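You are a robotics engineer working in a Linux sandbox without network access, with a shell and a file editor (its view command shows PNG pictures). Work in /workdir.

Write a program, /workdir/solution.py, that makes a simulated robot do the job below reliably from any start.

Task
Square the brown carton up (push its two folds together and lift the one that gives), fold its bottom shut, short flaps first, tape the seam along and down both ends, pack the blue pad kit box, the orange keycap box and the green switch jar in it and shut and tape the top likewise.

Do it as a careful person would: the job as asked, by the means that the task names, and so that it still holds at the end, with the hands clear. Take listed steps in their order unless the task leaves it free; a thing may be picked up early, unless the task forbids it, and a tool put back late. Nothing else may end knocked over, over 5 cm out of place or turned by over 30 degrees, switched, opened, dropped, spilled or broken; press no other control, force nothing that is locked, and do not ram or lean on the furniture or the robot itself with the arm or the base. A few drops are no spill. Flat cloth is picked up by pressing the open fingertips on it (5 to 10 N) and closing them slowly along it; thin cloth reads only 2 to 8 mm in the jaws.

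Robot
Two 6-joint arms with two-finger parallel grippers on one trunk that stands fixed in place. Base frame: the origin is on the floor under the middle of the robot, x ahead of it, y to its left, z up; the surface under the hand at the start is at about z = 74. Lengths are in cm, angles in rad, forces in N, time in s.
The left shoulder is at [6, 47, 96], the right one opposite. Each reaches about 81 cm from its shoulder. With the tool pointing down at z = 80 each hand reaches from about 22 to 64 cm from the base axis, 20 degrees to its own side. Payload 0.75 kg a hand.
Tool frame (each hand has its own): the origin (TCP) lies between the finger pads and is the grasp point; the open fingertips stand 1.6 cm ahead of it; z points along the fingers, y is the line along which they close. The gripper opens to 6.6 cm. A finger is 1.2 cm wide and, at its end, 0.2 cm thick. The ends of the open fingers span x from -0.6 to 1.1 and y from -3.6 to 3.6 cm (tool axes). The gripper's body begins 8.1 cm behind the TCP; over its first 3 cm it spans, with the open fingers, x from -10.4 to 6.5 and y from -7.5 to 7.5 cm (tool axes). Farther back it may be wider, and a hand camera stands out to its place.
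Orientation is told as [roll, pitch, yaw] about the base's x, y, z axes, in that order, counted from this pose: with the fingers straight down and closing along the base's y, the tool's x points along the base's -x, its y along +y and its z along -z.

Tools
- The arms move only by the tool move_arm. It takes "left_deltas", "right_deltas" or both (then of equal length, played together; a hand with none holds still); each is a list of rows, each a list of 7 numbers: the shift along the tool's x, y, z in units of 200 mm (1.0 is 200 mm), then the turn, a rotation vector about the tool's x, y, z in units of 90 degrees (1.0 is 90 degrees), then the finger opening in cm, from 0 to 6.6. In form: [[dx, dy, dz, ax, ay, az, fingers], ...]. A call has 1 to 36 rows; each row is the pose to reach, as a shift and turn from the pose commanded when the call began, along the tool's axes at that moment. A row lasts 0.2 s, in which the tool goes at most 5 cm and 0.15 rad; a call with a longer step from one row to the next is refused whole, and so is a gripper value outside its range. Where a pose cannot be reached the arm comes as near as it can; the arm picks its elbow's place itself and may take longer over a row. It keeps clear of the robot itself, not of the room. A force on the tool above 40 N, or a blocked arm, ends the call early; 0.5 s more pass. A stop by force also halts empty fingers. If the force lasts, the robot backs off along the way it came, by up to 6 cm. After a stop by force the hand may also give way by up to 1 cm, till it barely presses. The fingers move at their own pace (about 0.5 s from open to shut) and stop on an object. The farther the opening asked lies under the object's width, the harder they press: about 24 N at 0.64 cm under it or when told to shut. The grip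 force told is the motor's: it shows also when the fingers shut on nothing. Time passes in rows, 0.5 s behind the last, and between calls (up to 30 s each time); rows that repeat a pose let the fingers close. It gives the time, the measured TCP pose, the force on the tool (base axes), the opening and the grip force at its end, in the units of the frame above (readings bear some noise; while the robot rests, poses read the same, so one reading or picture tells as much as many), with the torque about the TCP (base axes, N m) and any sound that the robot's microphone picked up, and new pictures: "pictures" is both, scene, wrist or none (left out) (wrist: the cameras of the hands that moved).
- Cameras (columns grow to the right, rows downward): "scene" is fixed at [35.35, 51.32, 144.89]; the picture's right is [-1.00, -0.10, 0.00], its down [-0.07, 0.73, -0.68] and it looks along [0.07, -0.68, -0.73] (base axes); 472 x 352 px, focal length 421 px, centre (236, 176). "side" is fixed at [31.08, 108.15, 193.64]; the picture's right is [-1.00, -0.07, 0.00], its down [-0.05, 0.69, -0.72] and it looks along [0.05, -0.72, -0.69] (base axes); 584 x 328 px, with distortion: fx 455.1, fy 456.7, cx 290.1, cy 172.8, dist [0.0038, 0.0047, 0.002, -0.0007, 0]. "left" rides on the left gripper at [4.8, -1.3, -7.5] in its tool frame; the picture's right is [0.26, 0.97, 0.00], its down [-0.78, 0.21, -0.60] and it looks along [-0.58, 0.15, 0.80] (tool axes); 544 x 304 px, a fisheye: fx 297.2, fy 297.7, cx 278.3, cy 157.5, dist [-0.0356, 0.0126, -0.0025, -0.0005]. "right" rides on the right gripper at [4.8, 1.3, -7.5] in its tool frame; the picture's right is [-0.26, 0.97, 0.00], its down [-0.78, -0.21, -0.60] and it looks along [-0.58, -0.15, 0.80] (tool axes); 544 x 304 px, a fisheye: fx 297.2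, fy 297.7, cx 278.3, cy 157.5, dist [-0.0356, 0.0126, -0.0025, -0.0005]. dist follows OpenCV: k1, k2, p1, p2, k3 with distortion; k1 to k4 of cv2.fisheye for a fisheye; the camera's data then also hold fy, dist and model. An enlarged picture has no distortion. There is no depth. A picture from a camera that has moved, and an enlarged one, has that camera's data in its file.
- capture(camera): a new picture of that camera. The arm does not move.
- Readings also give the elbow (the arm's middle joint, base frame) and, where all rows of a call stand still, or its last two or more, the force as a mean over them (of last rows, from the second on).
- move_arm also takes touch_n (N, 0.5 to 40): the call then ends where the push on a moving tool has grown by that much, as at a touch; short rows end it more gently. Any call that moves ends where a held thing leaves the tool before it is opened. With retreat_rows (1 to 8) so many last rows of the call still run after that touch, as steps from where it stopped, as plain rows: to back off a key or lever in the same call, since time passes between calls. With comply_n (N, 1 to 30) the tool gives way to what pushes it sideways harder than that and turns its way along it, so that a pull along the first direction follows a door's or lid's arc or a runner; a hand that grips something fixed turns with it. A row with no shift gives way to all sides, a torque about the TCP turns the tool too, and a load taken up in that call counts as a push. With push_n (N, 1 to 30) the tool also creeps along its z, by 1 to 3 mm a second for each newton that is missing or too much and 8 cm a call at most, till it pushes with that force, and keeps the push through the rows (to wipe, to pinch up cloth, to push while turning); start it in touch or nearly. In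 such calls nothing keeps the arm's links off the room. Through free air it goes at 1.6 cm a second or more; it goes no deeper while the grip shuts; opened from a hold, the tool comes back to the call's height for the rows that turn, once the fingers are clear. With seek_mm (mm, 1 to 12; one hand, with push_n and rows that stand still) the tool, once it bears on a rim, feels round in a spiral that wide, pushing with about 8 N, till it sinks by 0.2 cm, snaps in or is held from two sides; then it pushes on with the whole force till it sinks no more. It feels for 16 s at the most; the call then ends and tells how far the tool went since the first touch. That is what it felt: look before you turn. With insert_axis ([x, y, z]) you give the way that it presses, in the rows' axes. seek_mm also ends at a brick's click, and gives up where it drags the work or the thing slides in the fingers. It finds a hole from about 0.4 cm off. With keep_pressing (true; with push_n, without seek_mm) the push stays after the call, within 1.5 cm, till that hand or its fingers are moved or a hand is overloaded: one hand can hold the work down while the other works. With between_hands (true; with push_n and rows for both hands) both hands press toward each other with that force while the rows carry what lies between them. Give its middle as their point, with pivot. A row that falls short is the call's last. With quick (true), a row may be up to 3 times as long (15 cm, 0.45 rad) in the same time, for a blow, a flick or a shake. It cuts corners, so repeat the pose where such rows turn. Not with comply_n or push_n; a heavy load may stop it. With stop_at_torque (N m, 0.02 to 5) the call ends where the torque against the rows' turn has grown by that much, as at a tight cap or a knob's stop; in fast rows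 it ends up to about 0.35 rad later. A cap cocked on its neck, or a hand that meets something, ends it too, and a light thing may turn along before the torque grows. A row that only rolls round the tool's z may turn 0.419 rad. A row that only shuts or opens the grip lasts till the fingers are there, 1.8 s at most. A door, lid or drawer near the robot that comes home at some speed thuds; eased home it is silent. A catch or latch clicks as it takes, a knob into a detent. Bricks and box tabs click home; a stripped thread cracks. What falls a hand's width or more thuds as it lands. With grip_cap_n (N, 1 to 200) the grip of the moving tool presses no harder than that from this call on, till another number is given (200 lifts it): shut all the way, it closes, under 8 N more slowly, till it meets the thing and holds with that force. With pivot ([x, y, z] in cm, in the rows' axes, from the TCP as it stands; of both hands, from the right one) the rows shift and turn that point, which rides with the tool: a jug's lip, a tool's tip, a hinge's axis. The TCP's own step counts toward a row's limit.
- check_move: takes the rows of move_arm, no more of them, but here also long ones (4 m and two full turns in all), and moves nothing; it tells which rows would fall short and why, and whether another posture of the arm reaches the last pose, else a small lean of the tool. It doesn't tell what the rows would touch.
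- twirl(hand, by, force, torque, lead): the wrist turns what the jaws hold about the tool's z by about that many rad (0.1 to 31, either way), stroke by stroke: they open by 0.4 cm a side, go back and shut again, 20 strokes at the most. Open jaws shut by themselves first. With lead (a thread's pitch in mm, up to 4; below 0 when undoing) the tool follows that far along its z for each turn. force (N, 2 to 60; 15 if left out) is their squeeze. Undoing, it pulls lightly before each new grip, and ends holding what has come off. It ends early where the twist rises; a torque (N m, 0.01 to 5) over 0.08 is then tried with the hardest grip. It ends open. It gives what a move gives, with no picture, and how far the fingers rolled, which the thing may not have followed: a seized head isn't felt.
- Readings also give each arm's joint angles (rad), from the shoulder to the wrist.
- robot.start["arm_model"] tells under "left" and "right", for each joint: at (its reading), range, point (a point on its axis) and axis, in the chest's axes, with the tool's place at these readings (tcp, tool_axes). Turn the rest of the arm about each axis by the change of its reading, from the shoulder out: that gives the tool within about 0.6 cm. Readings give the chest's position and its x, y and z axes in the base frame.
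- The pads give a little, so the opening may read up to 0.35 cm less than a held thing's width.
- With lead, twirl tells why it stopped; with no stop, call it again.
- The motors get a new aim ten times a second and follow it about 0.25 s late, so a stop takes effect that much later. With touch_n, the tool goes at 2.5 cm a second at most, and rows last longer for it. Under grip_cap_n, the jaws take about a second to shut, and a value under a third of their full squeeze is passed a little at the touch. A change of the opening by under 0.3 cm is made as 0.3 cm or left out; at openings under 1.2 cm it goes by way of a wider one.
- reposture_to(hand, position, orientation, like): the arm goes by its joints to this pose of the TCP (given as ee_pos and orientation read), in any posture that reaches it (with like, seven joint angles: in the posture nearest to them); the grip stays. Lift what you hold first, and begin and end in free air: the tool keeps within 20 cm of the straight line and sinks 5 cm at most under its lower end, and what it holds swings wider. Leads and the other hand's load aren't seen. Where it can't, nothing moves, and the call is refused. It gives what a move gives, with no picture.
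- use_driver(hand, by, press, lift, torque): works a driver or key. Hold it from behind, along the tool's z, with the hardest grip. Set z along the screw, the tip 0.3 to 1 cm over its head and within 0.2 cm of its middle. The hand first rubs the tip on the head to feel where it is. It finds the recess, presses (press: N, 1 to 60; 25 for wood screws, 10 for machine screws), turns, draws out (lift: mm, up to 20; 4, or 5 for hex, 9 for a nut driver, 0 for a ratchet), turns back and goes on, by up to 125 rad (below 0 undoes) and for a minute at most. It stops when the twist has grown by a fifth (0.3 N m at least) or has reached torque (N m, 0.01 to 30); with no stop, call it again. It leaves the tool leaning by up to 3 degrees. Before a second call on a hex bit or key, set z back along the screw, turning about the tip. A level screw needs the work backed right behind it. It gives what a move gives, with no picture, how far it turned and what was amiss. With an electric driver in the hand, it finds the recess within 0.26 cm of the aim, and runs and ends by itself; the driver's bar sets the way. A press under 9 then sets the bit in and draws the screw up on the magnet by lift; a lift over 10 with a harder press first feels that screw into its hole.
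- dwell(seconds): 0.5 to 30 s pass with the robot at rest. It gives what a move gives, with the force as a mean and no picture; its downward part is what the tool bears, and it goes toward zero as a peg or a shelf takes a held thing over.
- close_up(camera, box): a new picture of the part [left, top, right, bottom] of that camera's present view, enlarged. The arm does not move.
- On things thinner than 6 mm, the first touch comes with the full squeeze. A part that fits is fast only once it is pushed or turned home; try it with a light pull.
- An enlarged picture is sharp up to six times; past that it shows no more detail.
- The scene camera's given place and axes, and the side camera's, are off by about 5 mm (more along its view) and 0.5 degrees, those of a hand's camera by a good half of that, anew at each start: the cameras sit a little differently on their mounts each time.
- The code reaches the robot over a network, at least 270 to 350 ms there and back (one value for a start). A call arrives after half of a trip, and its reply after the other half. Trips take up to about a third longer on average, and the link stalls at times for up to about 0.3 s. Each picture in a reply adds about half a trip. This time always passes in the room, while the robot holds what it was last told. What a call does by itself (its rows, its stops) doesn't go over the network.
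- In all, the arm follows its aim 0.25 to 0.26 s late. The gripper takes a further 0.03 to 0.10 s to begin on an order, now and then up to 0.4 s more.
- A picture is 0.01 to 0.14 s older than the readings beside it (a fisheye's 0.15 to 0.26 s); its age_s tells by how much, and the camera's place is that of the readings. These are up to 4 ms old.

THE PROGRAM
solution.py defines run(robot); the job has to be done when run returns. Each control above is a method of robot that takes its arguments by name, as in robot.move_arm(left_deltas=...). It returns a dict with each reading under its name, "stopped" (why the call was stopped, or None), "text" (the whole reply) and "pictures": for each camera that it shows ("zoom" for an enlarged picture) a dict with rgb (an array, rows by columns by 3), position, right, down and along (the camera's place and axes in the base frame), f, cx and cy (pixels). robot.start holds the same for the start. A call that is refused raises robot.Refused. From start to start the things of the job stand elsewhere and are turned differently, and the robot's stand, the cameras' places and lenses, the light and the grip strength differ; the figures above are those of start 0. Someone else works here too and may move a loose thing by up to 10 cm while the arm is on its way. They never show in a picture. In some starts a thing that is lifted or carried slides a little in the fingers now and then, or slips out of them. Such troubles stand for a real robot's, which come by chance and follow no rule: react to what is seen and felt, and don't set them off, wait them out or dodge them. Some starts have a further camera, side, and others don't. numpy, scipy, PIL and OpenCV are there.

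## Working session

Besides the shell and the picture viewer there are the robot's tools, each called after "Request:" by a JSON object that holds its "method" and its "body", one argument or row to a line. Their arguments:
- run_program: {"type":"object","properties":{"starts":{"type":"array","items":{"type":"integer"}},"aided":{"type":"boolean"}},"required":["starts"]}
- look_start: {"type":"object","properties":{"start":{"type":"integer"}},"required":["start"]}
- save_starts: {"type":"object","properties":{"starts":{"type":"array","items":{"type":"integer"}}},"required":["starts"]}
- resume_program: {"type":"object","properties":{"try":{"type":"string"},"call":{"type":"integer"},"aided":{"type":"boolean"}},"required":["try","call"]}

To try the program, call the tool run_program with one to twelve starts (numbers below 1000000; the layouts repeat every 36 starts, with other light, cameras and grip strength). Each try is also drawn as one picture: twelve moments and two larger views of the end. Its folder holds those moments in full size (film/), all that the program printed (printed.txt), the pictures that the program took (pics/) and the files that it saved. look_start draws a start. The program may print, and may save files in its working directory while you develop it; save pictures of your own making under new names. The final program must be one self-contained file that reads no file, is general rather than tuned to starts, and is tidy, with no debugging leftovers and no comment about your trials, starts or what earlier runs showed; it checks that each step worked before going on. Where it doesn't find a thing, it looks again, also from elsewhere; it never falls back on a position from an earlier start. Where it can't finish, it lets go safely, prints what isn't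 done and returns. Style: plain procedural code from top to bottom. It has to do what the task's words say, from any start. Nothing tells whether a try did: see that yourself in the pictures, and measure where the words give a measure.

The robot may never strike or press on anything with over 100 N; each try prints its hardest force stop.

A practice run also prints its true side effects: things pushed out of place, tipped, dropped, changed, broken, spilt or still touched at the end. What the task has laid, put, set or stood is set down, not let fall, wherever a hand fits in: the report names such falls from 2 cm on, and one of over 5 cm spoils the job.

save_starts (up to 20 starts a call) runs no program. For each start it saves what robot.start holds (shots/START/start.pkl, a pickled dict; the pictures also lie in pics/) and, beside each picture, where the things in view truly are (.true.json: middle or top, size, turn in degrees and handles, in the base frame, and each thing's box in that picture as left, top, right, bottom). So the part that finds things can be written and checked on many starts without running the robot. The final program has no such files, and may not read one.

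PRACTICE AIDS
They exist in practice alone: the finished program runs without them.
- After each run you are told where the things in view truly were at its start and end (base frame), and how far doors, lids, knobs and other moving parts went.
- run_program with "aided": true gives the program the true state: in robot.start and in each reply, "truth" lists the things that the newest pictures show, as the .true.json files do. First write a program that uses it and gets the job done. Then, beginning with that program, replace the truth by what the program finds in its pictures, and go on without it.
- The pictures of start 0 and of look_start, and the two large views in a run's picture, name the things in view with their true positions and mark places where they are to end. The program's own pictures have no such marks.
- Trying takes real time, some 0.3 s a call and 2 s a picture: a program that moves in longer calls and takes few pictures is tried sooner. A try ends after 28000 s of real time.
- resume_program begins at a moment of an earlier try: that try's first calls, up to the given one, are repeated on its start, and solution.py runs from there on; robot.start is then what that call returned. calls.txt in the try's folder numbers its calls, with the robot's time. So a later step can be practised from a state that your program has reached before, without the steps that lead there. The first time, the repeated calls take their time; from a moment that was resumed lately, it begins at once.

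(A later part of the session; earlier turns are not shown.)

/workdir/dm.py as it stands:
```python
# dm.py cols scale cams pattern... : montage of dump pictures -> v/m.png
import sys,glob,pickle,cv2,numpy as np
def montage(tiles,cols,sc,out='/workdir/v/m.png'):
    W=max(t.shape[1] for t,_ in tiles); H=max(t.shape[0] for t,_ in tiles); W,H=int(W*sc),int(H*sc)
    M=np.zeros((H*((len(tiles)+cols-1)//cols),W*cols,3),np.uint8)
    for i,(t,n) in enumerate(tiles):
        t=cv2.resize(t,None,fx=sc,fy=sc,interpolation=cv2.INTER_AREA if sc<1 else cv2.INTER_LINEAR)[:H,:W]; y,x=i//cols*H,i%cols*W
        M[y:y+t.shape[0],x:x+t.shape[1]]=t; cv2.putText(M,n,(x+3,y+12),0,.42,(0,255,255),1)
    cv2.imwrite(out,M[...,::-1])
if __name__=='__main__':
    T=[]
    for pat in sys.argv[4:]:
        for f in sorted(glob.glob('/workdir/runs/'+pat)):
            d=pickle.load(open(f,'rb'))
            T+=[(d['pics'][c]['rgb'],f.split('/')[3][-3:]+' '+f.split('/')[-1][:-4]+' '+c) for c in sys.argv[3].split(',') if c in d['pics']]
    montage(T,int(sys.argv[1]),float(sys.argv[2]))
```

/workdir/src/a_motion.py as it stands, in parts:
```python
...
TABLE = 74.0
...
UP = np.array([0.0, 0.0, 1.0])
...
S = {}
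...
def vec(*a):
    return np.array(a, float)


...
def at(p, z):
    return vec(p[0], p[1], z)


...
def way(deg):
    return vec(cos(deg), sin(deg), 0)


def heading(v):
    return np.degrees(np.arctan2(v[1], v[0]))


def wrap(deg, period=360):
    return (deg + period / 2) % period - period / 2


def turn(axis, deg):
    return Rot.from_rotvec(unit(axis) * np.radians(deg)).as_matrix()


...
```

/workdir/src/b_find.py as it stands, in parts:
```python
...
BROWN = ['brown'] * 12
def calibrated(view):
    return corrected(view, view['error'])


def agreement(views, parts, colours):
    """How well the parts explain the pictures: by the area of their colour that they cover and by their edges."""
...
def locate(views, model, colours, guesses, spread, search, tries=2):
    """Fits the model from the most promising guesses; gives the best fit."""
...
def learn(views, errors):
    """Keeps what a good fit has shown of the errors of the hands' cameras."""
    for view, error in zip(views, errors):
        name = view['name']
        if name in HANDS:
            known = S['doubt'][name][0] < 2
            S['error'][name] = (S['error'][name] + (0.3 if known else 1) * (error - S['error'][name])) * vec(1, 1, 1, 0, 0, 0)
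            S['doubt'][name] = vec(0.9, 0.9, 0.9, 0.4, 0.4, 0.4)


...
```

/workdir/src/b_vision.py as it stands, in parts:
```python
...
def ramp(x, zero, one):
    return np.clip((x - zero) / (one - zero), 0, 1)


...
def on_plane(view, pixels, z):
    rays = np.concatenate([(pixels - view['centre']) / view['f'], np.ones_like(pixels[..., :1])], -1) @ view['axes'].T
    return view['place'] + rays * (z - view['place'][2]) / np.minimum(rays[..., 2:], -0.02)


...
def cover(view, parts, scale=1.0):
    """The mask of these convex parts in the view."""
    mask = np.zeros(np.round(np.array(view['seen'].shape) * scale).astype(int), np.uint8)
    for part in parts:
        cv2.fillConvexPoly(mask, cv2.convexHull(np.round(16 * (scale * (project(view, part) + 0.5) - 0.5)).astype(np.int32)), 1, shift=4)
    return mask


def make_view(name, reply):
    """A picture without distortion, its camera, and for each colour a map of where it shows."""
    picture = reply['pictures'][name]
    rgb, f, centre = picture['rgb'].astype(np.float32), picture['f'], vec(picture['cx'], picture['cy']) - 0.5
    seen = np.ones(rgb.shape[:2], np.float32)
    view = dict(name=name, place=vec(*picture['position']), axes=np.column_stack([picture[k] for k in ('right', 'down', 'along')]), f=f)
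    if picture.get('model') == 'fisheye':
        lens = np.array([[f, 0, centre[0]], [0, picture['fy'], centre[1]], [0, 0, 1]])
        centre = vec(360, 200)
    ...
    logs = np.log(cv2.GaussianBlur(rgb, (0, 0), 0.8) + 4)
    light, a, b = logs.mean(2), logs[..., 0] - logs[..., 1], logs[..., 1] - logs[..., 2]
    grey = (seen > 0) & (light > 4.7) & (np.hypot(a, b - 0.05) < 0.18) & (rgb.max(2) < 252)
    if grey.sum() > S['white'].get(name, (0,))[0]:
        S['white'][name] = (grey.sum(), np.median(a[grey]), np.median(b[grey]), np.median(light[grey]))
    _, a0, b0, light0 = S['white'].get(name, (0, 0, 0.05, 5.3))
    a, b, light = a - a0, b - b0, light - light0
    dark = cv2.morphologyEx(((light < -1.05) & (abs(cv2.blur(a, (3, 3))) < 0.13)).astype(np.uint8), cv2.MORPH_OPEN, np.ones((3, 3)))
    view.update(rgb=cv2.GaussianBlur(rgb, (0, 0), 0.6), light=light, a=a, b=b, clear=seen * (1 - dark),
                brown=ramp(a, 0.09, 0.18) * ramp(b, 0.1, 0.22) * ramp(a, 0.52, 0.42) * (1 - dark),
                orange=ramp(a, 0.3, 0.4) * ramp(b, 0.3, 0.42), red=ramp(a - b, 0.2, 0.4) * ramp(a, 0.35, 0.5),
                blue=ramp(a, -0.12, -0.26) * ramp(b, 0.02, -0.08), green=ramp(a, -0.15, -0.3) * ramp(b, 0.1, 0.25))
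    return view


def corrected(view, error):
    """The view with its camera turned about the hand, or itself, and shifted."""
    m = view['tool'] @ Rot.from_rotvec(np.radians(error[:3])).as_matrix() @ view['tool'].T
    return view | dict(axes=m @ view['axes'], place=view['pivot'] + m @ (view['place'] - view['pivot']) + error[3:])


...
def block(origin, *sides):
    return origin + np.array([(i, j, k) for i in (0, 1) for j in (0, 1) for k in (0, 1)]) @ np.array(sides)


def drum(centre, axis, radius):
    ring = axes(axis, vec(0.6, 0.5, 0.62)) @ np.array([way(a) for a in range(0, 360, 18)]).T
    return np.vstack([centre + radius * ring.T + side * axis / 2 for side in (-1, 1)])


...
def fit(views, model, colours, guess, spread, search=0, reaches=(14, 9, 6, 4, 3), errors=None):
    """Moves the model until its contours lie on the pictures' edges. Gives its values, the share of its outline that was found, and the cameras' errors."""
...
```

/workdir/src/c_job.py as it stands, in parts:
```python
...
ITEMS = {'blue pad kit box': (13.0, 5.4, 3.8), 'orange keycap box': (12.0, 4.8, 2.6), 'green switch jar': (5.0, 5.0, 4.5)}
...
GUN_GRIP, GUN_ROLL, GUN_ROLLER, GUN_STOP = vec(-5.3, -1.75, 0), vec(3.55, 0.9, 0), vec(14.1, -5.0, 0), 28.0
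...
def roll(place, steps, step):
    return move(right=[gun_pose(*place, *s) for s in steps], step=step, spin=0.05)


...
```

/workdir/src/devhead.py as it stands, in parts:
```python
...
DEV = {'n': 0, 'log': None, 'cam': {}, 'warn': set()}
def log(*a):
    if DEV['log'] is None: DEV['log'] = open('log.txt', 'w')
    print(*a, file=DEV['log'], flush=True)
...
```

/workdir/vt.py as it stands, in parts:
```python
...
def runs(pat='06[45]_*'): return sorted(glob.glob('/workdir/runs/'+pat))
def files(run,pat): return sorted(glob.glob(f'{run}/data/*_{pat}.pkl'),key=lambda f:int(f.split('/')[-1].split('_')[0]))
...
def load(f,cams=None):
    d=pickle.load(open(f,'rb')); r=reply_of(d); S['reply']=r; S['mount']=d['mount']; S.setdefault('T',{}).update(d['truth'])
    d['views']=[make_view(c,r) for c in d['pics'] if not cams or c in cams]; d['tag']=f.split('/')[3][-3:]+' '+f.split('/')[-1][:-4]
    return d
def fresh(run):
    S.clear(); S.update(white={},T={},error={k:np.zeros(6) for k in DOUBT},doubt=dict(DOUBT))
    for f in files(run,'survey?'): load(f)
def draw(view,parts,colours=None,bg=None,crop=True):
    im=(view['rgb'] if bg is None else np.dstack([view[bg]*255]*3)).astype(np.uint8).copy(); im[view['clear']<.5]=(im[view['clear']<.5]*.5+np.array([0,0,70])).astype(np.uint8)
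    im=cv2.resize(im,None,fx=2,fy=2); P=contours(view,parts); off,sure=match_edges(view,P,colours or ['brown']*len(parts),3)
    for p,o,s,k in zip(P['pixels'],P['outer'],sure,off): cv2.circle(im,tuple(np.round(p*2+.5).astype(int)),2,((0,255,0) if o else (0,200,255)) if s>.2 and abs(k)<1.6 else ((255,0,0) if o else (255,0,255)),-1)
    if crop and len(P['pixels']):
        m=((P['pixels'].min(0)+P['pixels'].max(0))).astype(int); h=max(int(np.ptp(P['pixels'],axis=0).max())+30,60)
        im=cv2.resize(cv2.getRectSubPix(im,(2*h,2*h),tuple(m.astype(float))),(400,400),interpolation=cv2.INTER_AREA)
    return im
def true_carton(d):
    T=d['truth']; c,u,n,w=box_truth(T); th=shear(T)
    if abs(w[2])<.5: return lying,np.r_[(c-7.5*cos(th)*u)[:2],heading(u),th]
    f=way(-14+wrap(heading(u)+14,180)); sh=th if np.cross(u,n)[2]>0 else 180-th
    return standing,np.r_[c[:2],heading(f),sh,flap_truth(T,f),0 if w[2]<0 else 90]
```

View /workdir/v/m.png

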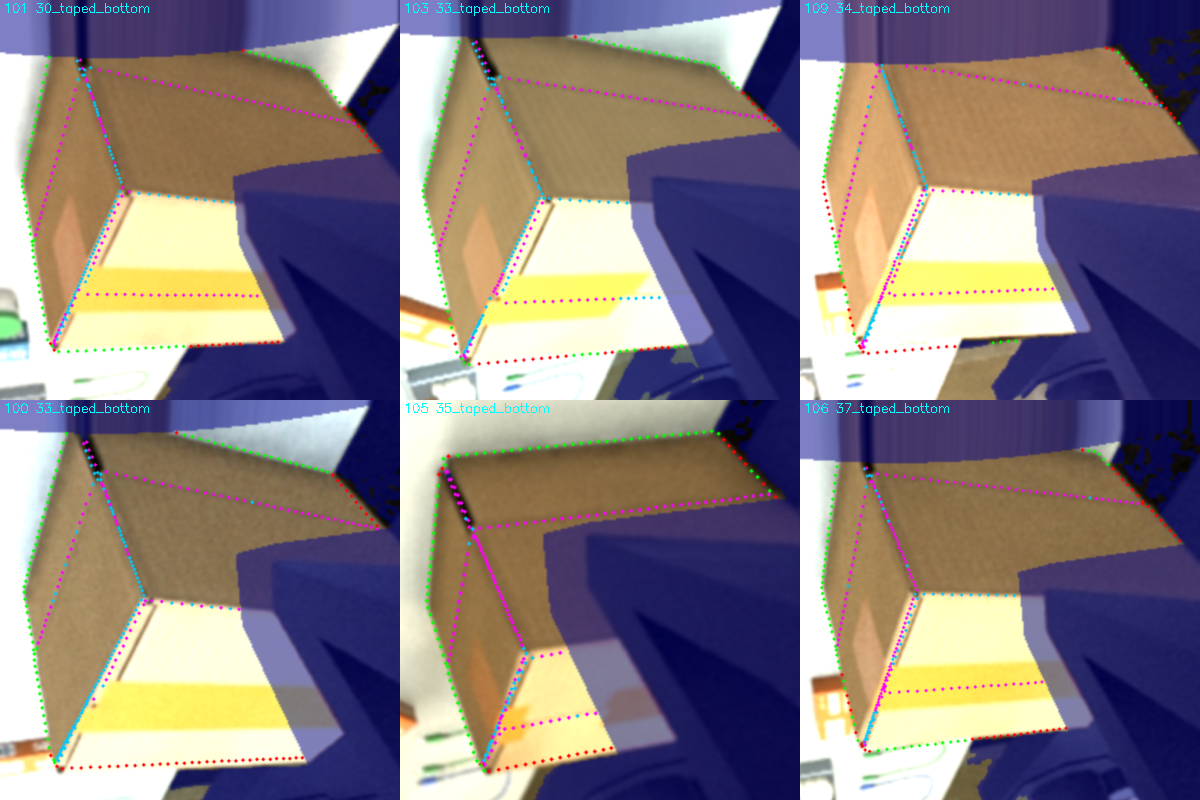

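```bash
cd /workdir; python3 - <<'E'
from vt import *
T=[]
run='/workdir/runs/064_start101'; fresh(run)
for n in ('34','35','36','37','38','40','41','42','43','44','46','47','48','49','50'):
    d=load(glob.glob(f'{run}/data/{n}_*')[0],['left']); T.append((d['views'][0]['rgb'].astype(np.uint8)[30:370,110:610],d['tag']))
for n in ('19','20','21','22'):
    d=load(glob.glob(f'{run}/data/{n}_*')[0],['right']); T.append((d['views'][0]['rgb'].astype(np.uint8)[30:370,110:610],d['tag']))
montage(T,5,.56)
E
```

```text
(no output)
```

View /workdir/v/m.png

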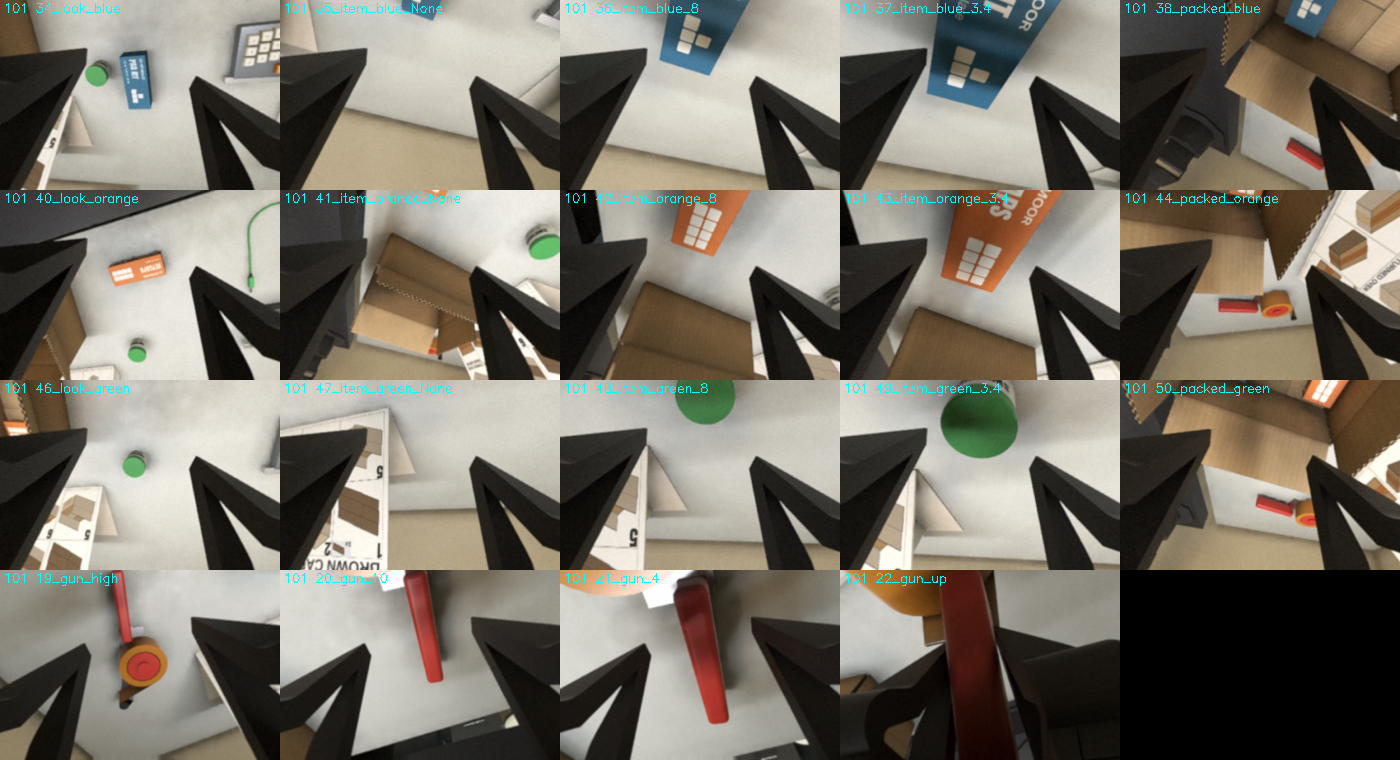

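```bash
cd /workdir; sed -i "s/S\['doubt'\]\[name\] = vec(0.9, 0.9, 0.9, 0.4, 0.4, 0.4)/S['doubt'][name] = vec(1.3, 1.3, 1.3, 0.4, 0.4, 0.4)/" src/b_find.py
python3 - <<'E'
s=open('/workdir/src/b_vision.py').read()
s=s.replace("""green=ramp(a, -0.15, -0.3) * ramp(b, 0.1, 0.25))
""","""green=ramp(a, -0.15, -0.3) * ramp(b, 0.1, 0.25))
    view['gun'] = np.maximum(view['orange'], view['red'])
""")
open('/workdir/src/b_vision.py','w').write(s)
E
cat >> src/b_find.py <<'E'


def patches(view, colour, z, smallest, largest):
    """The places, at this height, of the patches of a colour whose area lies between these bounds."""
    view = calibrated(view)
    mask = cv2.morphologyEx((view[colour] * view['seen'] > 0.5).astype(np.uint8), cv2.MORPH_CLOSE, np.ones((5, 5)))
    outlines = [on_plane(view, c[:, 0].astype(float), z)[:, :2].astype(np.float32) for c in cv2.findContours(mask, cv2.RETR_EXTERNAL, cv2.CHAIN_APPROX_SIMPLE)[0]]
    spots = [vec(*cv2.minAreaRect(c)[0]) for c in outlines if smallest < cv2.contourArea(c) < largest]
    return [p for p in spots if 15 < p[0] < 75 and abs(p[1]) < 75]


def filled(views, parts, colour):
    """How much of the parts is in sight, in square cm, and the share of it that has their colour."""
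    weights = [cover(v, parts) * v['clear'] * (np.linalg.norm(parts[0].mean(0) - v['place']) / v['f']) ** 2 for v in views]
    area = sum(w.sum() for w in weights)
    return area, sum((w * v[colour]).sum() for w, v in zip(weights, views)) / (area + 1e-6)


def item_model(size):
    length, width, height = size
    if length == width:
        return lambda x: [drum(at(x, TABLE + height - LID / 2), LID * UP, width / 2)]
    return lambda x: [block(at(x, TABLE) - (length * way(x[2]) + width * way(x[2] + 90)) / 2, length * way(x[2]), width * way(x[2] + 90), height * UP)]


def see_item(view, name, spots, yaws, sizes, search):
    """The best fit of a thing near one of these spots: its place, direction and size as it lies; None if there is no good one."""
    colour, fits = name.split()[0], []
    for size in sizes:
        model, boxy = item_model(size), size[0] > size[1]
        for p in spots:
            guesses = [np.r_[p[:2], yaw] for yaw in (yaws if boxy else [0])]
            x, share, errors = locate([view], model, [colour], guesses, vec(20, 20, 20 * boxy), search, 1)
            seen = [corrected(view, errors[0])]
            area, full = filled(seen, model(x), colour)
            log('     item', name[:4], size, x, round(share, 2), round(area), round(full, 2), round(agreement(seen, model(x), [colour]))) if DEV.get('v') else None  #dev
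            if share > 0.5 and full > 0.55 and area > 0.3 * size[0] * size[1]:
                fits.append((share * area * full, at(x, TABLE), way(x[2]), size))
    return max(fits, key=lambda f: f[0])[1:] if fits else None


def spot_item(view, name):
    length, width, height = ITEMS[name]
    spots = patches(view, name.split()[0], TABLE + height * 0.8, 0.3 * length * width, 3 * length * width)
    sizes = [(length, width, height)] + [(length, height, width)] * (length > width)
    return see_item(view, name, spots, range(0, 180, 15), sizes, 2)


def gun_parts(p, r):
    """The tape gun's handle and roll, from the place and axes of its middle."""
    return [block(p + r @ vec(-15.35, -2.75, -1.7), *(r * vec(12, 2, 3.4)).T), drum(p + r @ GUN_ROLL, 4.9 * r[:, 2], 5.35)]


def lying_gun(x):
    return gun_parts(at(x, TABLE + 2.85), turn(UP, x[2]))


def see_gun(view, guesses, search):
    x, share, errors = locate([view], lying_gun, ['gun', 'gun'], guesses, vec(20, 20, 20), search)
    area, full = filled([corrected(view, errors[0])], lying_gun(x), 'gun')
    log('     gun', x, round(share, 2), round(area), round(full, 2)) if DEV.get('v') else None  #dev
    return (at(x, TABLE), way(x[2])) if share > 0.45 and full > 0.7 and area > 15 else None


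def spot_gun(view):
    hubs = [p for p in patches(view, 'red', TABLE + 5.3, 12, 70) if p[1] < -15]
    guesses = [np.r_[p - (turn(UP, yaw) @ GUN_ROLL)[:2], yaw] for p in hubs for yaw in range(-90, 91, 10)]
    return see_gun(view, guesses, 2) if guesses else None


LID = 1.0
E
cat > t10.py <<'E'
import vt
from vt import *
from multiprocessing import Pool
vt.DEV={'v':len(sys.argv)>2}; vt.log=print
def work(run):
    fresh(run); out=[]
    for f in files(run,'tube')[:1]:
        d=load(f); m,tr=true_carton(d); x,sh,E=fit(d['views'],m,BROWN,tr,vec(8,8,12,10),4); learn(d['views'],E)
    for f in files(run,'*'):
        n=f.split('/')[-1][:-4].split('_')[1:]
        if n[0] not in ('survey1','survey2','look','item','gun') or n[-1] in('None','up'): continue
        d=load(f,['left','right']); V={v['name']:v for v in d['views']}
        names=[k for k in ITEMS if n[0].startswith('survey') or k.startswith(n[1])]+['red tape gun']*(n[0] in('gun','survey1'))
        for k in names:
            t=d['truth'].get(k) or S['T'].get(k)
            if t is None: continue
            c=vec(*t['centre']); t0=time.time()
            if k in ITEMS: r=see_item(V['left'],k,[c+vec(1,-1,0)],[t['yaw']+5],[ITEMS[k]],3) if n[0]=='item' else spot_item(V['left'],k)
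            else: r=spot_gun(V['right']) if n[-1] in('high','survey1') else see_gun(V['right'],[np.r_[c[:2]+(1,-1),t['yaw']+4]],3)
            e=None if r is None else np.r_[(r[0]-c)[:2],wrap(heading(r[1])-t['yaw'],180)*(k[0]!='g')]
            out.append((run[14:17]+'_'+d['tag'],k[:4],n[0]+(n[-1] if n[0] in('item','gun') else ''),e,r is not None and k in ITEMS and r[2]!=ITEMS[k],c[2],time.time()-t0))
    return out
with Pool(2) as p: R=sum(p.map(work,runs(sys.argv[1])),[])
G={}
for tag,k,kind,e,side,z,t in R:
    lim=3 if kind[:3] in('sur','loo') or 'high' in kind else 1.2
    if e is None or abs(e[:2]).max()>lim or abs(e[2])>7 or side: print(tag,k,e,side,z)
    else: G.setdefault((kind,k),[]).append(np.r_[e,t])
for k,v in sorted(G.items()): print(k,len(v),np.mean(v,0),np.std(v,0)[:3])
E
export OMP_NUM_THREADS=1 OPENBLAS_NUM_THREADS=1; time python3 t10.py '06[45]_*'
```

```text
064_100 02_survey1 oran None False 75.3
064_100 03_survey2 oran None False 75.3
064_100 09_item_orange_8 oran None False 75.3
064_100 11_look_orange oran None False 75.3
064_101 02_survey1 oran None False 75.3
064_101 03_survey2 oran None False 75.3
064_101 09_item_orange_8 oran None False 75.3
064_101 11_look_orange oran None False 75.3
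064_101 19_gun_high red  None False 76.9
064_101 21_gun_4 red  None False 76.9
064_101 40_look_orange oran None False 75.3
064_101 55_gun_high red  None False 76.9
064_101 57_gun_4 red  None False 76.9
064_103 02_survey1 oran [-0.1  0.6 -3.5] True 75.3
064_103 03_survey2 oran None False 75.3
064_103 03_survey2 gree None False 76.2
064_103 11_look_orange oran None False 75.3
064_103 23_gun_10 red  [ 1.9 -0.3 -0.8] False 76.9
064_103 24_gun_4 red  [ 1.5 -0.4 -0.2] False 76.9
064_103 42_look_orange oran None False 75.3
064_103 56_gun_high red  None False 76.9
064_103 57_gun_10 red  None False 76.9
064_103 58_gun_4 red  None False 76.9
064_108 02_survey1 oran None False 75.3
064_108 02_survey1 red  [  3.2  -4.9 -86.9] False 76.9
064_108 03_survey2 blue None False 75.9
064_108 03_survey2 oran None False 75.3
064_108 09_item_orange_8 oran None False 75.3
064_108 11_look_orange oran None False 75.3
064_108 26_gun_high red  None False 76.9
064_108 27_gun_10 red  None False 76.9
064_108 28_gun_4 red  [ 1.7 -0.4 -0.7] False 76.9
064_109 02_survey1 oran None False 75.3
064_109 02_survey1 red  None False 76.9
064_109 03_survey2 blue None False 75.9
064_109 03_survey2 oran None False 75.3
064_109 11_look_orange oran None False 75.3
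064_109 25_gun_4 red  None False 76.9
064_109 44_look_orange oran None False 75.3
064_109 60_gun_4 red  [1.5 0.3 0.6] False 76.9
064_127 02_survey1 oran None False 75.3
064_127 03_survey2 oran None False 75.3
064_127 10_item_orange_3.4 oran None False 75.3
064_127 11_look_orange oran None False 75.3
065_100 02_survey1 oran None False 75.3
065_100 03_survey2 oran None False 75.3
065_100 11_look_orange oran None False 75.3
065_100 23_gun_10 red  None False 76.9
065_100 24_gun_4 red  [ 1.5 -0.  -1.7] False 76.9
065_100 42_look_blue blue [ 0.  -0.  -0.2] True 76.7
065_100 44_item_blue_8 blue None False 76.7
065_100 45_item_blue_3.4 blue [ 4.7 -0.2 -2.3] False 76.7
065_100 47_look_blue blue [ 0.  -0.2 -0.3] True 76.7
065_100 49_item_blue_8 blue None False 76.7
065_100 50_item_blue_3.4 blue [ 4.5  0.1 -2.5] False 76.7
065_100 52_look_blue blue [ 0.1 -0.1 -0.9] True 76.7
065_100 54_item_blue_8 blue None False 76.7
065_100 55_item_blue_3.4 blue [ 4.3  0.5 -2.9] False 76.7
065_100 57_look_blue blue [ 0.  -0.1 -0.8] True 76.7
065_100 59_item_blue_8 blue None False 76.7
065_100 60_item_blue_3.4 blue [ 4.4  0.7 -3.1] False 76.7
065_104 02_survey1 oran None False 75.3
065_104 03_survey2 oran None False 75.3
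065_104 11_look_orange oran None False 75.3
065_105 02_survey1 oran None False 75.3
065_105 02_survey1 red  [ 3.9 -2.1 89. ] False 76.9
065_105 03_survey2 blue None False 75.9
065_105 03_survey2 oran None False 75.3
065_105 03_survey2 gree None False 76.2
065_105 11_look_orange oran None False 75.3
065_105 25_gun_10 red  None False 76.9
065_105 26_gun_4 red  [ 1.4 -0.4 -0.1] False 76.9
065_105 44_look_orange oran None False 75.3
065_105 60_gun_10 red  None False 76.9
065_105 61_gun_4 red  [ 1.4 -0.4 -1. ] False 76.9
065_106 02_survey1 oran None False 75.3
065_106 02_survey1 red  [  4.5  -4.8 -76. ] False 76.9
065_106 03_survey2 oran None False 75.3
065_106 11_look_orange oran None False 75.3
065_106 26_gun_high red  None False 76.9
065_106 28_gun_4 red  [ 1.4 -0.7  0.7] False 76.9
065_106 46_look_orange oran None False 75.3
065_106 60_gun_high red  None False 76.9
065_106 62_gun_4 red  [ 1.4 -0.7  1.3] False 76.9
065_110 02_survey1 oran None False 75.3
065_110 03_survey2 oran None False 75.3
065_110 03_survey2 gree None False 76.2
065_110 11_look_orange oran None False 75.3
065_110 25_gun_10 red  None False 76.9
065_110 26_gun_4 red  None False 76.9
065_110 45_look_orange oran None False 75.3
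065_110 60_gun_10 red  None False 76.9
065_110 61_gun_4 red  None False 76.9
065_127 02_survey1 oran None False 75.3
065_127 03_survey2 oran None False 75.3
065_127 11_look_orange oran None False 75.3
065_127 13_item_green_8 gree None False 76.2
065_127 26_gun_10 red  [ 1.7  0.5 -1.2] False 76.9
065_127 27_gun_4 red  [ 1.7 -0.2 -1.3] False 76.9
065_127 43_item_blue_3.4 blue None False 75.9
('gun10', 'red ') 6 [ 0.5 -0.3  0.7  0.1] [0.2 0.1 0.5]
('gunhigh', 'red ') 9 [0.  0.3 0.4 0.3] [0.6 0.7 0.4]
('item3.4', 'blue') 20 [-0.  -0.2 -0.9  0.1] [0.3 0.4 1.5]
('item3.4', 'gree') 14 [-0.1 -0.2  0.   0.1] [0.3 0.3 0. ]
('item3.4', 'oran') 17 [-0.1 -0.1 -0.6  0.1] [0.2 0.2 1.6]
('item8', 'blue') 21 [-0.  -0.2 -0.9  0.1] [0.3 0.4 1.5]
('item8', 'gree') 13 [-0.1 -0.1  0.   0.1] [0.3 0.2 0. ]
('item8', 'oran') 15 [-0.1  0.1 -0.6  0.1] [0.2 0.2 1.7]
('look', 'blue') 21 [ 0.   0.1 -0.4  0.1] [0.3 0.3 0.8]
('look', 'gree') 14 [-0.2  0.3  0.   0.1] [0.3 0.2 0. ]
('survey1', 'blue') 12 [ 0.2  0.1 -0.1  0.1] [0.4 0.4 0.7]
('survey1', 'gree') 12 [-0.2  0.3  0.   0.1] [0.3 0.4 0. ]
('survey1', 'red ') 6 [-0.5 -0.2  0.7  0.3] [1.  0.7 0.8]
('survey2', 'blue') 9 [0.3 0.5 0.2 0.2] [0.2 0.4 0.4]
('survey2', 'gree') 9 [-0.3  0.9  0.   0.1] [0.4 0.5 0. ]
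real	0m32.616s
user	1m1.287s
sys	0m1.429s
```

```bash
cd /workdir; cat > t11.py <<'E'
from vt import *
T=[]
for a in sys.argv[1:]:
    run,name,k=a.split(':'); run='/workdir/runs/'+run; fresh(run)
    d=load(files(run,'tube')[0]); m,tr=true_carton(d); x,sh,E=fit(d['views'],m,BROWN,tr,vec(8,8,12,10),4); learn(d['views'],E)
    d=load(glob.glob(f'{run}/data/{name}*.pkl')[0],['right' if k=='red' else 'left']); v=d['views'][0]
    n=[q for q in S['T'] if q.startswith(k)][0]; t=S['T'][n]; m=lying_gun if k=='red' else item_model(ITEMS[n]); col='gun' if k=='red' else k
    x,sh,E=fit([v],m,[col]*2,np.r_[t['centre'][:2],t['yaw']],vec(.2,.2,1),2); v=corrected(v,E[0]); ins=cover(v,m(x))*v['seen']>0
    print(a,x-np.r_[t['centre'][:2],t['yaw']],round(sh,2),filled([v],m(x),col),np.percentile(v['a'][ins],[10,50,90]).round(2).tolist(),np.percentile(v['b'][ins],[10,50,90]).round(2).tolist())
    T+=[(draw(v,m(x),[col]*2),d['tag']),(draw(v,m(x),[col]*2,col),'')]
montage(T,6,.55)
E
python3 t11.py 064_start101:11:orange 064_start101:09:orange 065_start110:45:orange 064_start101:19:red 064_start101:21:red 065_start110:25:red 064_start108:02:red 065_start127:13:green 065_start127:43:blue
```

```text
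064_start101:11:orange [ 0.1  0.  -0.1] 0.2 (np.float64(68.65134411045615), np.float64(0.29262636115051555)) [0.03, 0.34, 0.46] [-0.01, 0.26, 0.41]
064_start101:09:orange [ 0.  -0.  -0.7] 0.99 (np.float64(56.809507800797924), np.float64(0.5477417579085425)) [0.05, 0.5, 0.55] [0.02, 0.4, 0.48]
065_start110:45:orange [ 0.   0.  -0.1] 0.91 (np.float64(64.03596010911187), np.float64(0.4331196202527943)) [0.06, 0.4, 0.53] [0.03, 0.31, 0.52]
064_start101:19:red [ 0. -0.  0.] 0.75 (np.float64(114.51173689368683), np.float64(0.8644746323104663)) [0.34, 0.65, 1.04] [-0.02, 0.1, 0.83]
064_start101:21:red [ 0.1 -0.   0. ] 0.57 (np.float64(55.731348954874434), np.float64(0.6045712085604518)) [0.17, 0.56, 1.08] [0.04, 0.13, 0.56]
065_start110:25:red [ 0.1  0.1 -0.6] 0.6 (np.float64(44.938085398022594), np.float64(0.6859662461442413)) [0.14, 0.8, 1.05] [-0.0, 0.07, 0.18]
064_start108:02:red [-0.  -0.1 -0. ] 0.78 (np.float64(112.71295990373339), np.float64(0.8243482323653788)) [0.3, 0.5, 1.08] [0.04, 0.19, 0.82]
065_start127:13:green [-0. -0.  0.] 0.91 (np.float64(4.160378426570943), np.float64(0.9138759677173532)) [-0.63, -0.62, -0.28] [0.23, 0.5, 0.52]
065_start127:43:blue [ 0.  -0.  -1.5] 1.0 (np.float64(54.06896899599529), np.float64(0.7683409794816657)) [-0.52, -0.42, -0.02] [-0.26, -0.17, -0.01]
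```

View /workdir/v/m.png

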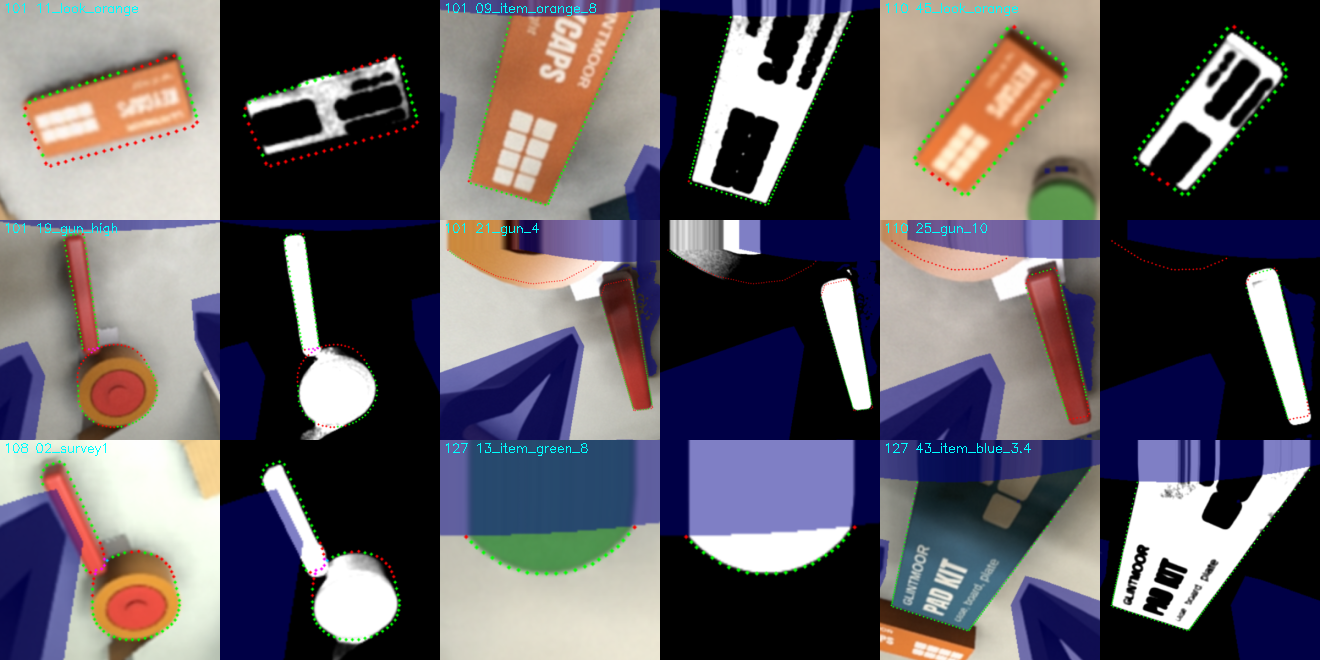

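```bash
cd /workdir; python3 - <<'E'
s=open('/workdir/src/b_vision.py').read()
old=s[s.index("    view.update(rgb=cv2.GaussianBlur"):s.index("def corrected(")]
new='''    red, amber = ramp(a - b, 0.2, 0.4) * ramp(a, 0.3, 0.45), ramp(a, 0.26, 0.34) * ramp(b - a, 0.1, 0.2) * ramp(b, 0.45, 0.6)
    view.update(rgb=cv2.GaussianBlur(rgb, (0, 0), 0.6), light=light, a=a, b=b, clear=seen * (1 - dark), red=red, gun=np.maximum(red, amber),
                brown=ramp(a, 0.09, 0.18) * ramp(b, 0.1, 0.22) * ramp(a, 0.52, 0.42) * (1 - dark),
                orange=solid(seen * ramp(a, 0.22, 0.32) * ramp(1.2 * a - b, -0.04, 0.03) * ramp(b - 0.45 * a, 0, 0.06)),
                blue=solid(seen * ramp(a, -0.12, -0.26) * ramp(b, 0.02, -0.08)), green=ramp(a, -0.15, -0.3) * ramp(b, 0.1, 0.25))
    return view


'''
s=s.replace(old,new)
s=s.replace('''def make_view(''','''def blobs(shows):
    mask = cv2.morphologyEx((shows > 0.5).astype(np.uint8), cv2.MORPH_CLOSE, np.ones((5, 5)))
    return cv2.findContours(mask, cv2.RETR_EXTERNAL, cv2.CHAIN_APPROX_SIMPLE)[0]


def solid(shows):
    """A colour's map with the print inside its patches filled in."""
    shows = shows.astype(np.float32)
    for blob in blobs(shows):
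        cv2.fillConvexPoly(shows, cv2.convexHull(blob), 1)
    return shows


def make_view(''')
open('/workdir/src/b_vision.py','w').write(s)
s=open('/workdir/src/b_find.py').read()
old=s[s.index("    mask = cv2.morphologyEx((view[colour]"):s.index("    spots = [vec(*cv2.minAreaRect")]
s=s.replace(old,"    outlines = [on_plane(view, blob[:, 0].astype(float), z)[:, :2].astype(np.float32) for blob in blobs(view[colour] * view['seen'])]\n")
s=s[:s.index("def gun_parts(")]+'''def lying_gun(x):
    """The tape gun's handle and the upper face of its roll."""
    r = turn(UP, x[2])
    face = at(x, TABLE + 5.2) + r @ GUN_ROLL
    return [block(at(x, TABLE + 1.2) + r @ vec(-15.35, -2.75, 0), *(r * vec(12, 2, 3.3)).T), drum(face, 0.1 * UP, 5.35), drum(face + 0.1 * UP, 0.1 * UP, HUB)]


def see_gun(view, guesses, search):
    x, share, errors = locate([view], lying_gun, ['gun'] * 3, guesses, vec(20, 20, 20), search)
    area, full = filled([corrected(view, errors[0])], lying_gun(x)[:1], 'red')
    log('     gun', x, round(share, 2), round(area), round(full, 2)) if DEV.get('v') else None  #dev
    return (at(x, TABLE), way(x[2])) if share > 0.4 and full > 0.7 and area > 12 else None


def spot_gun(view):
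    spots = patches(view, 'red', TABLE + 5, 15, 120)
    guesses = [np.r_[p, yaw] for p in spots for yaw in range(-90, 91, 10)]
    return see_gun(view, guesses, 9) if guesses else None


LID, HUB = 1.0, 3.7
'''
open('/workdir/src/b_find.py','w').write(s)
E
export OMP_NUM_THREADS=1 OPENBLAS_NUM_THREADS=1; time python3 t10.py '06[45]_*'
```

```text
064_101 19_gun_high red  None False 76.9
064_101 55_gun_high red  None False 76.9
064_103 03_survey2 oran None False 75.3
064_103 03_survey2 gree None False 76.2
064_103 23_gun_10 red  [ 1.9 -0.2 -0.9] False 76.9
064_103 24_gun_4 red  [ 1.6 -0.7 -0.7] False 76.9
064_103 56_gun_high red  None False 76.9
064_108 02_survey1 red  None False 76.9
064_108 03_survey2 blue None False 75.9
064_108 26_gun_high red  None False 76.9
064_108 28_gun_4 red  [ 1.7 -0.4 -1.1] False 76.9
064_109 02_survey1 oran None False 75.3
064_109 03_survey2 blue None False 75.9
064_109 10_item_orange_3.4 oran None False 75.3
064_109 23_gun_high red  None False 76.9
064_109 47_item_orange_3.4 oran [-0.3 -1.5 -0. ] False 75.3
064_109 60_gun_4 red  [1.6 0.2 0.9] False 76.9
064_127 10_item_orange_3.4 oran None False 75.3
065_100 24_gun_4 red  [ 1.5 -0.  -1.7] False 76.9
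065_100 42_look_blue blue [ 0.  -0.  -0.2] True 76.7
065_100 44_item_blue_8 blue None False 76.7
065_100 45_item_blue_3.4 blue [ 4.8 -0.2 -1.9] False 76.7
065_100 47_look_blue blue [ 0.  -0.2 -0.3] True 76.7
065_100 49_item_blue_8 blue None False 76.7
065_100 50_item_blue_3.4 blue [ 4.5  0.1 -2.5] False 76.7
065_100 52_look_blue blue [ 0.1 -0.1 -0.9] True 76.7
065_100 54_item_blue_8 blue None False 76.7
065_100 55_item_blue_3.4 blue [ 4.4  0.5 -3.1] False 76.7
065_100 57_look_blue blue [ 0.  -0.1 -0.8] True 76.7
065_100 59_item_blue_8 blue None False 76.7
065_100 60_item_blue_3.4 blue [ 4.5  0.7 -3.1] False 76.7
065_105 02_survey1 red  None False 76.9
065_105 03_survey2 blue None False 75.9
065_105 03_survey2 oran None False 75.3
065_105 03_survey2 gree None False 76.2
065_105 26_gun_4 red  [ 1.4 -0.4  0.1] False 76.9
065_105 59_gun_high red  None False 76.9
065_105 61_gun_4 red  [ 1.6 -0.5 -1.6] False 76.9
065_106 26_gun_high red  None False 76.9
065_106 60_gun_high red  None False 76.9
065_106 62_gun_4 red  [ 1.4 -0.7  1.6] False 76.9
065_110 03_survey2 oran None False 75.3
065_110 03_survey2 gree None False 76.2
065_127 13_item_green_8 gree None False 76.2
065_127 26_gun_10 red  [ 1.7  0.5 -1.2] False 76.9
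065_127 27_gun_4 red  [ 1.7 -0.2 -1.3] False 76.9
('gun10', 'red ') 13 [ 0.3  0.  -0.1  0.2] [0.3 0.5 0.9]
('gun4', 'red ') 7 [0.5 0.  0.2 0.2] [0.2 0.2 1. ]
('gunhigh', 'red ') 7 [-0.7  0.3  0.4  0.4] [0.4 0.4 0.4]
('item3.4', 'blue') 21 [ 0.1 -0.2 -1.1  0.1] [0.4 0.4 1.7]
('item3.4', 'gree') 14 [-0.1 -0.2  0.   0.1] [0.3 0.3 0. ]
('item3.4', 'oran') 15 [-0.  -0.1 -0.7  0.1] [0.2 0.3 1.6]
('item8', 'blue') 21 [-0.  -0.2 -0.9  0.1] [0.3 0.4 1.5]
('item8', 'gree') 13 [-0.1 -0.1  0.   0.1] [0.3 0.2 0. ]
('item8', 'oran') 18 [-0.   0.  -0.7  0.1] [0.2 0.2 1.6]
('look', 'blue') 21 [ 0.  -0.  -0.3  0.1] [0.3 0.3 0.8]
('look', 'gree') 14 [-0.2  0.3  0.   0.1] [0.3 0.2 0. ]
('look', 'oran') 18 [ 0.   0.2 -0.3  0.1] [0.4 0.2 0.6]
('survey1', 'blue') 12 [ 0.2  0.2 -0.   0.1] [0.4 0.4 0.6]
('survey1', 'gree') 12 [-0.2  0.3  0.   0.1] [0.3 0.4 0. ]
('survey1', 'oran') 11 [0.2 0.2 0.1 0.2] [0.4 0.4 0.5]
('survey1', 'red ') 8 [-0.9 -0.1  0.7  0.4] [1.1 0.7 0.9]
('survey2', 'blue') 9 [0.3 0.5 0.2 0.2] [0.2 0.4 0.4]
('survey2', 'gree') 9 [-0.3  0.9  0.   0.1] [0.4 0.5 0. ]
('survey2', 'oran') 9 [ 0.1  0.7 -0.2  0.1] [0.4 0.3 0.5]
real	0m36.134s
user	1m7.654s
sys	0m1.242s
```

```bash
cd /workdir; cat > t11.py <<'E'
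import vt
from vt import *
vt.DEV={'v':1}; vt.log=print
T=[]
for a in sys.argv[1:]:
    run,name,k=a.split(':'); run='/workdir/runs/'+run; fresh(run)
    d=load(files(run,'tube')[0]); m,tr=true_carton(d); x,sh,E=fit(d['views'],m,BROWN,tr,vec(8,8,12,10),4); learn(d['views'],E)
    d=load(glob.glob(f'{run}/data/{name}*.pkl')[0],['right' if k=='red' else 'left']); v=d['views'][0]
    n=[q for q in S['T'] if q.startswith(k)][0]; t=S['T'][n]; m=lying_gun if k=='red' else item_model(ITEMS[n]); col='gun' if k=='red' else k
    x0=np.r_[t['centre'][:2],t['yaw']]; print(a,x0)
    if k=='red': print(patches(v,'red',79,15,120)); spot_gun(v) if 'high' in d['tag'] or 'surv' in d['tag'] else see_gun(v,[x0],2)
    else: see_item(v,n,[x0],[x0[2]],[ITEMS[n]],3)
    v=calibrated(v)
    T+=[(draw(v,m(x0),[col]*3),d['tag']),(draw(v,m(x0),[col]*3,col),'')]
montage(T,6,.55)
E
python3 t11.py 064_start101:19:red 065_start106:26:red 064_start108:02:red 064_start103:24:red 065_start127:27:red 064_start109:02:orange 064_start109:10:orange 064_start109:47:orange 064_start127:10:orange
```

```text
064_start101:19:red [ 49.8 -46.2 -17. ]
[array([ 54. , -46.9]), array([ 41. , -45.9])]
     gun [ 53.1 -50.2  80.1] 0.68 22 0.0
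065_start106:26:red [ 43.6 -51.1 -24. ]
[array([ 47.9, -52. ]), array([ 35. , -49.4])]
     gun [ 46.7 -55.2  80.1] 0.67 27 0.0
064_start108:02:red [ 51.7 -55.6 -13. ]
[array([ 56.3, -57.9]), array([ 42.6, -56.5])]
     gun [ 54.2 -59.9  80.1] 0.76 18 0.0
064_start103:24:red [ 40.6 -58.6 -21. ]
[array([ 32.2, -57.2])]
     gun [ 41.4 -58.9 -21.5] 0.6 30 0.95
065_start127:27:red [ 58.8 -46.9   5. ]
[array([ 51.8, -49.4])]
     gun [ 59.9 -47.    3.6] 0.66 30 0.94
064_start109:02:orange [ 48.8  17.7 -93. ]
     item oran (12.0, 4.8, 2.6) [ 48.7  17.8 -92.1] 0.71 66 0.44 25
064_start109:10:orange [ 48.8  17.7 -93. ]
     item oran (12.0, 4.8, 2.6) [ 48.5  17.7 -92.8] 1.0 53 0.99 102
064_start109:47:orange [ 50.  21. -89.]
     item oran (12.0, 4.8, 2.6) [ 49.6  21.2 -88.8] 1.0 38 0.99 72
064_start127:10:orange [58.3 24.7 97. ]
     item oran (12.0, 4.8, 2.6) [58.  24.7 94.3] 0.96 4 0.97 12
```

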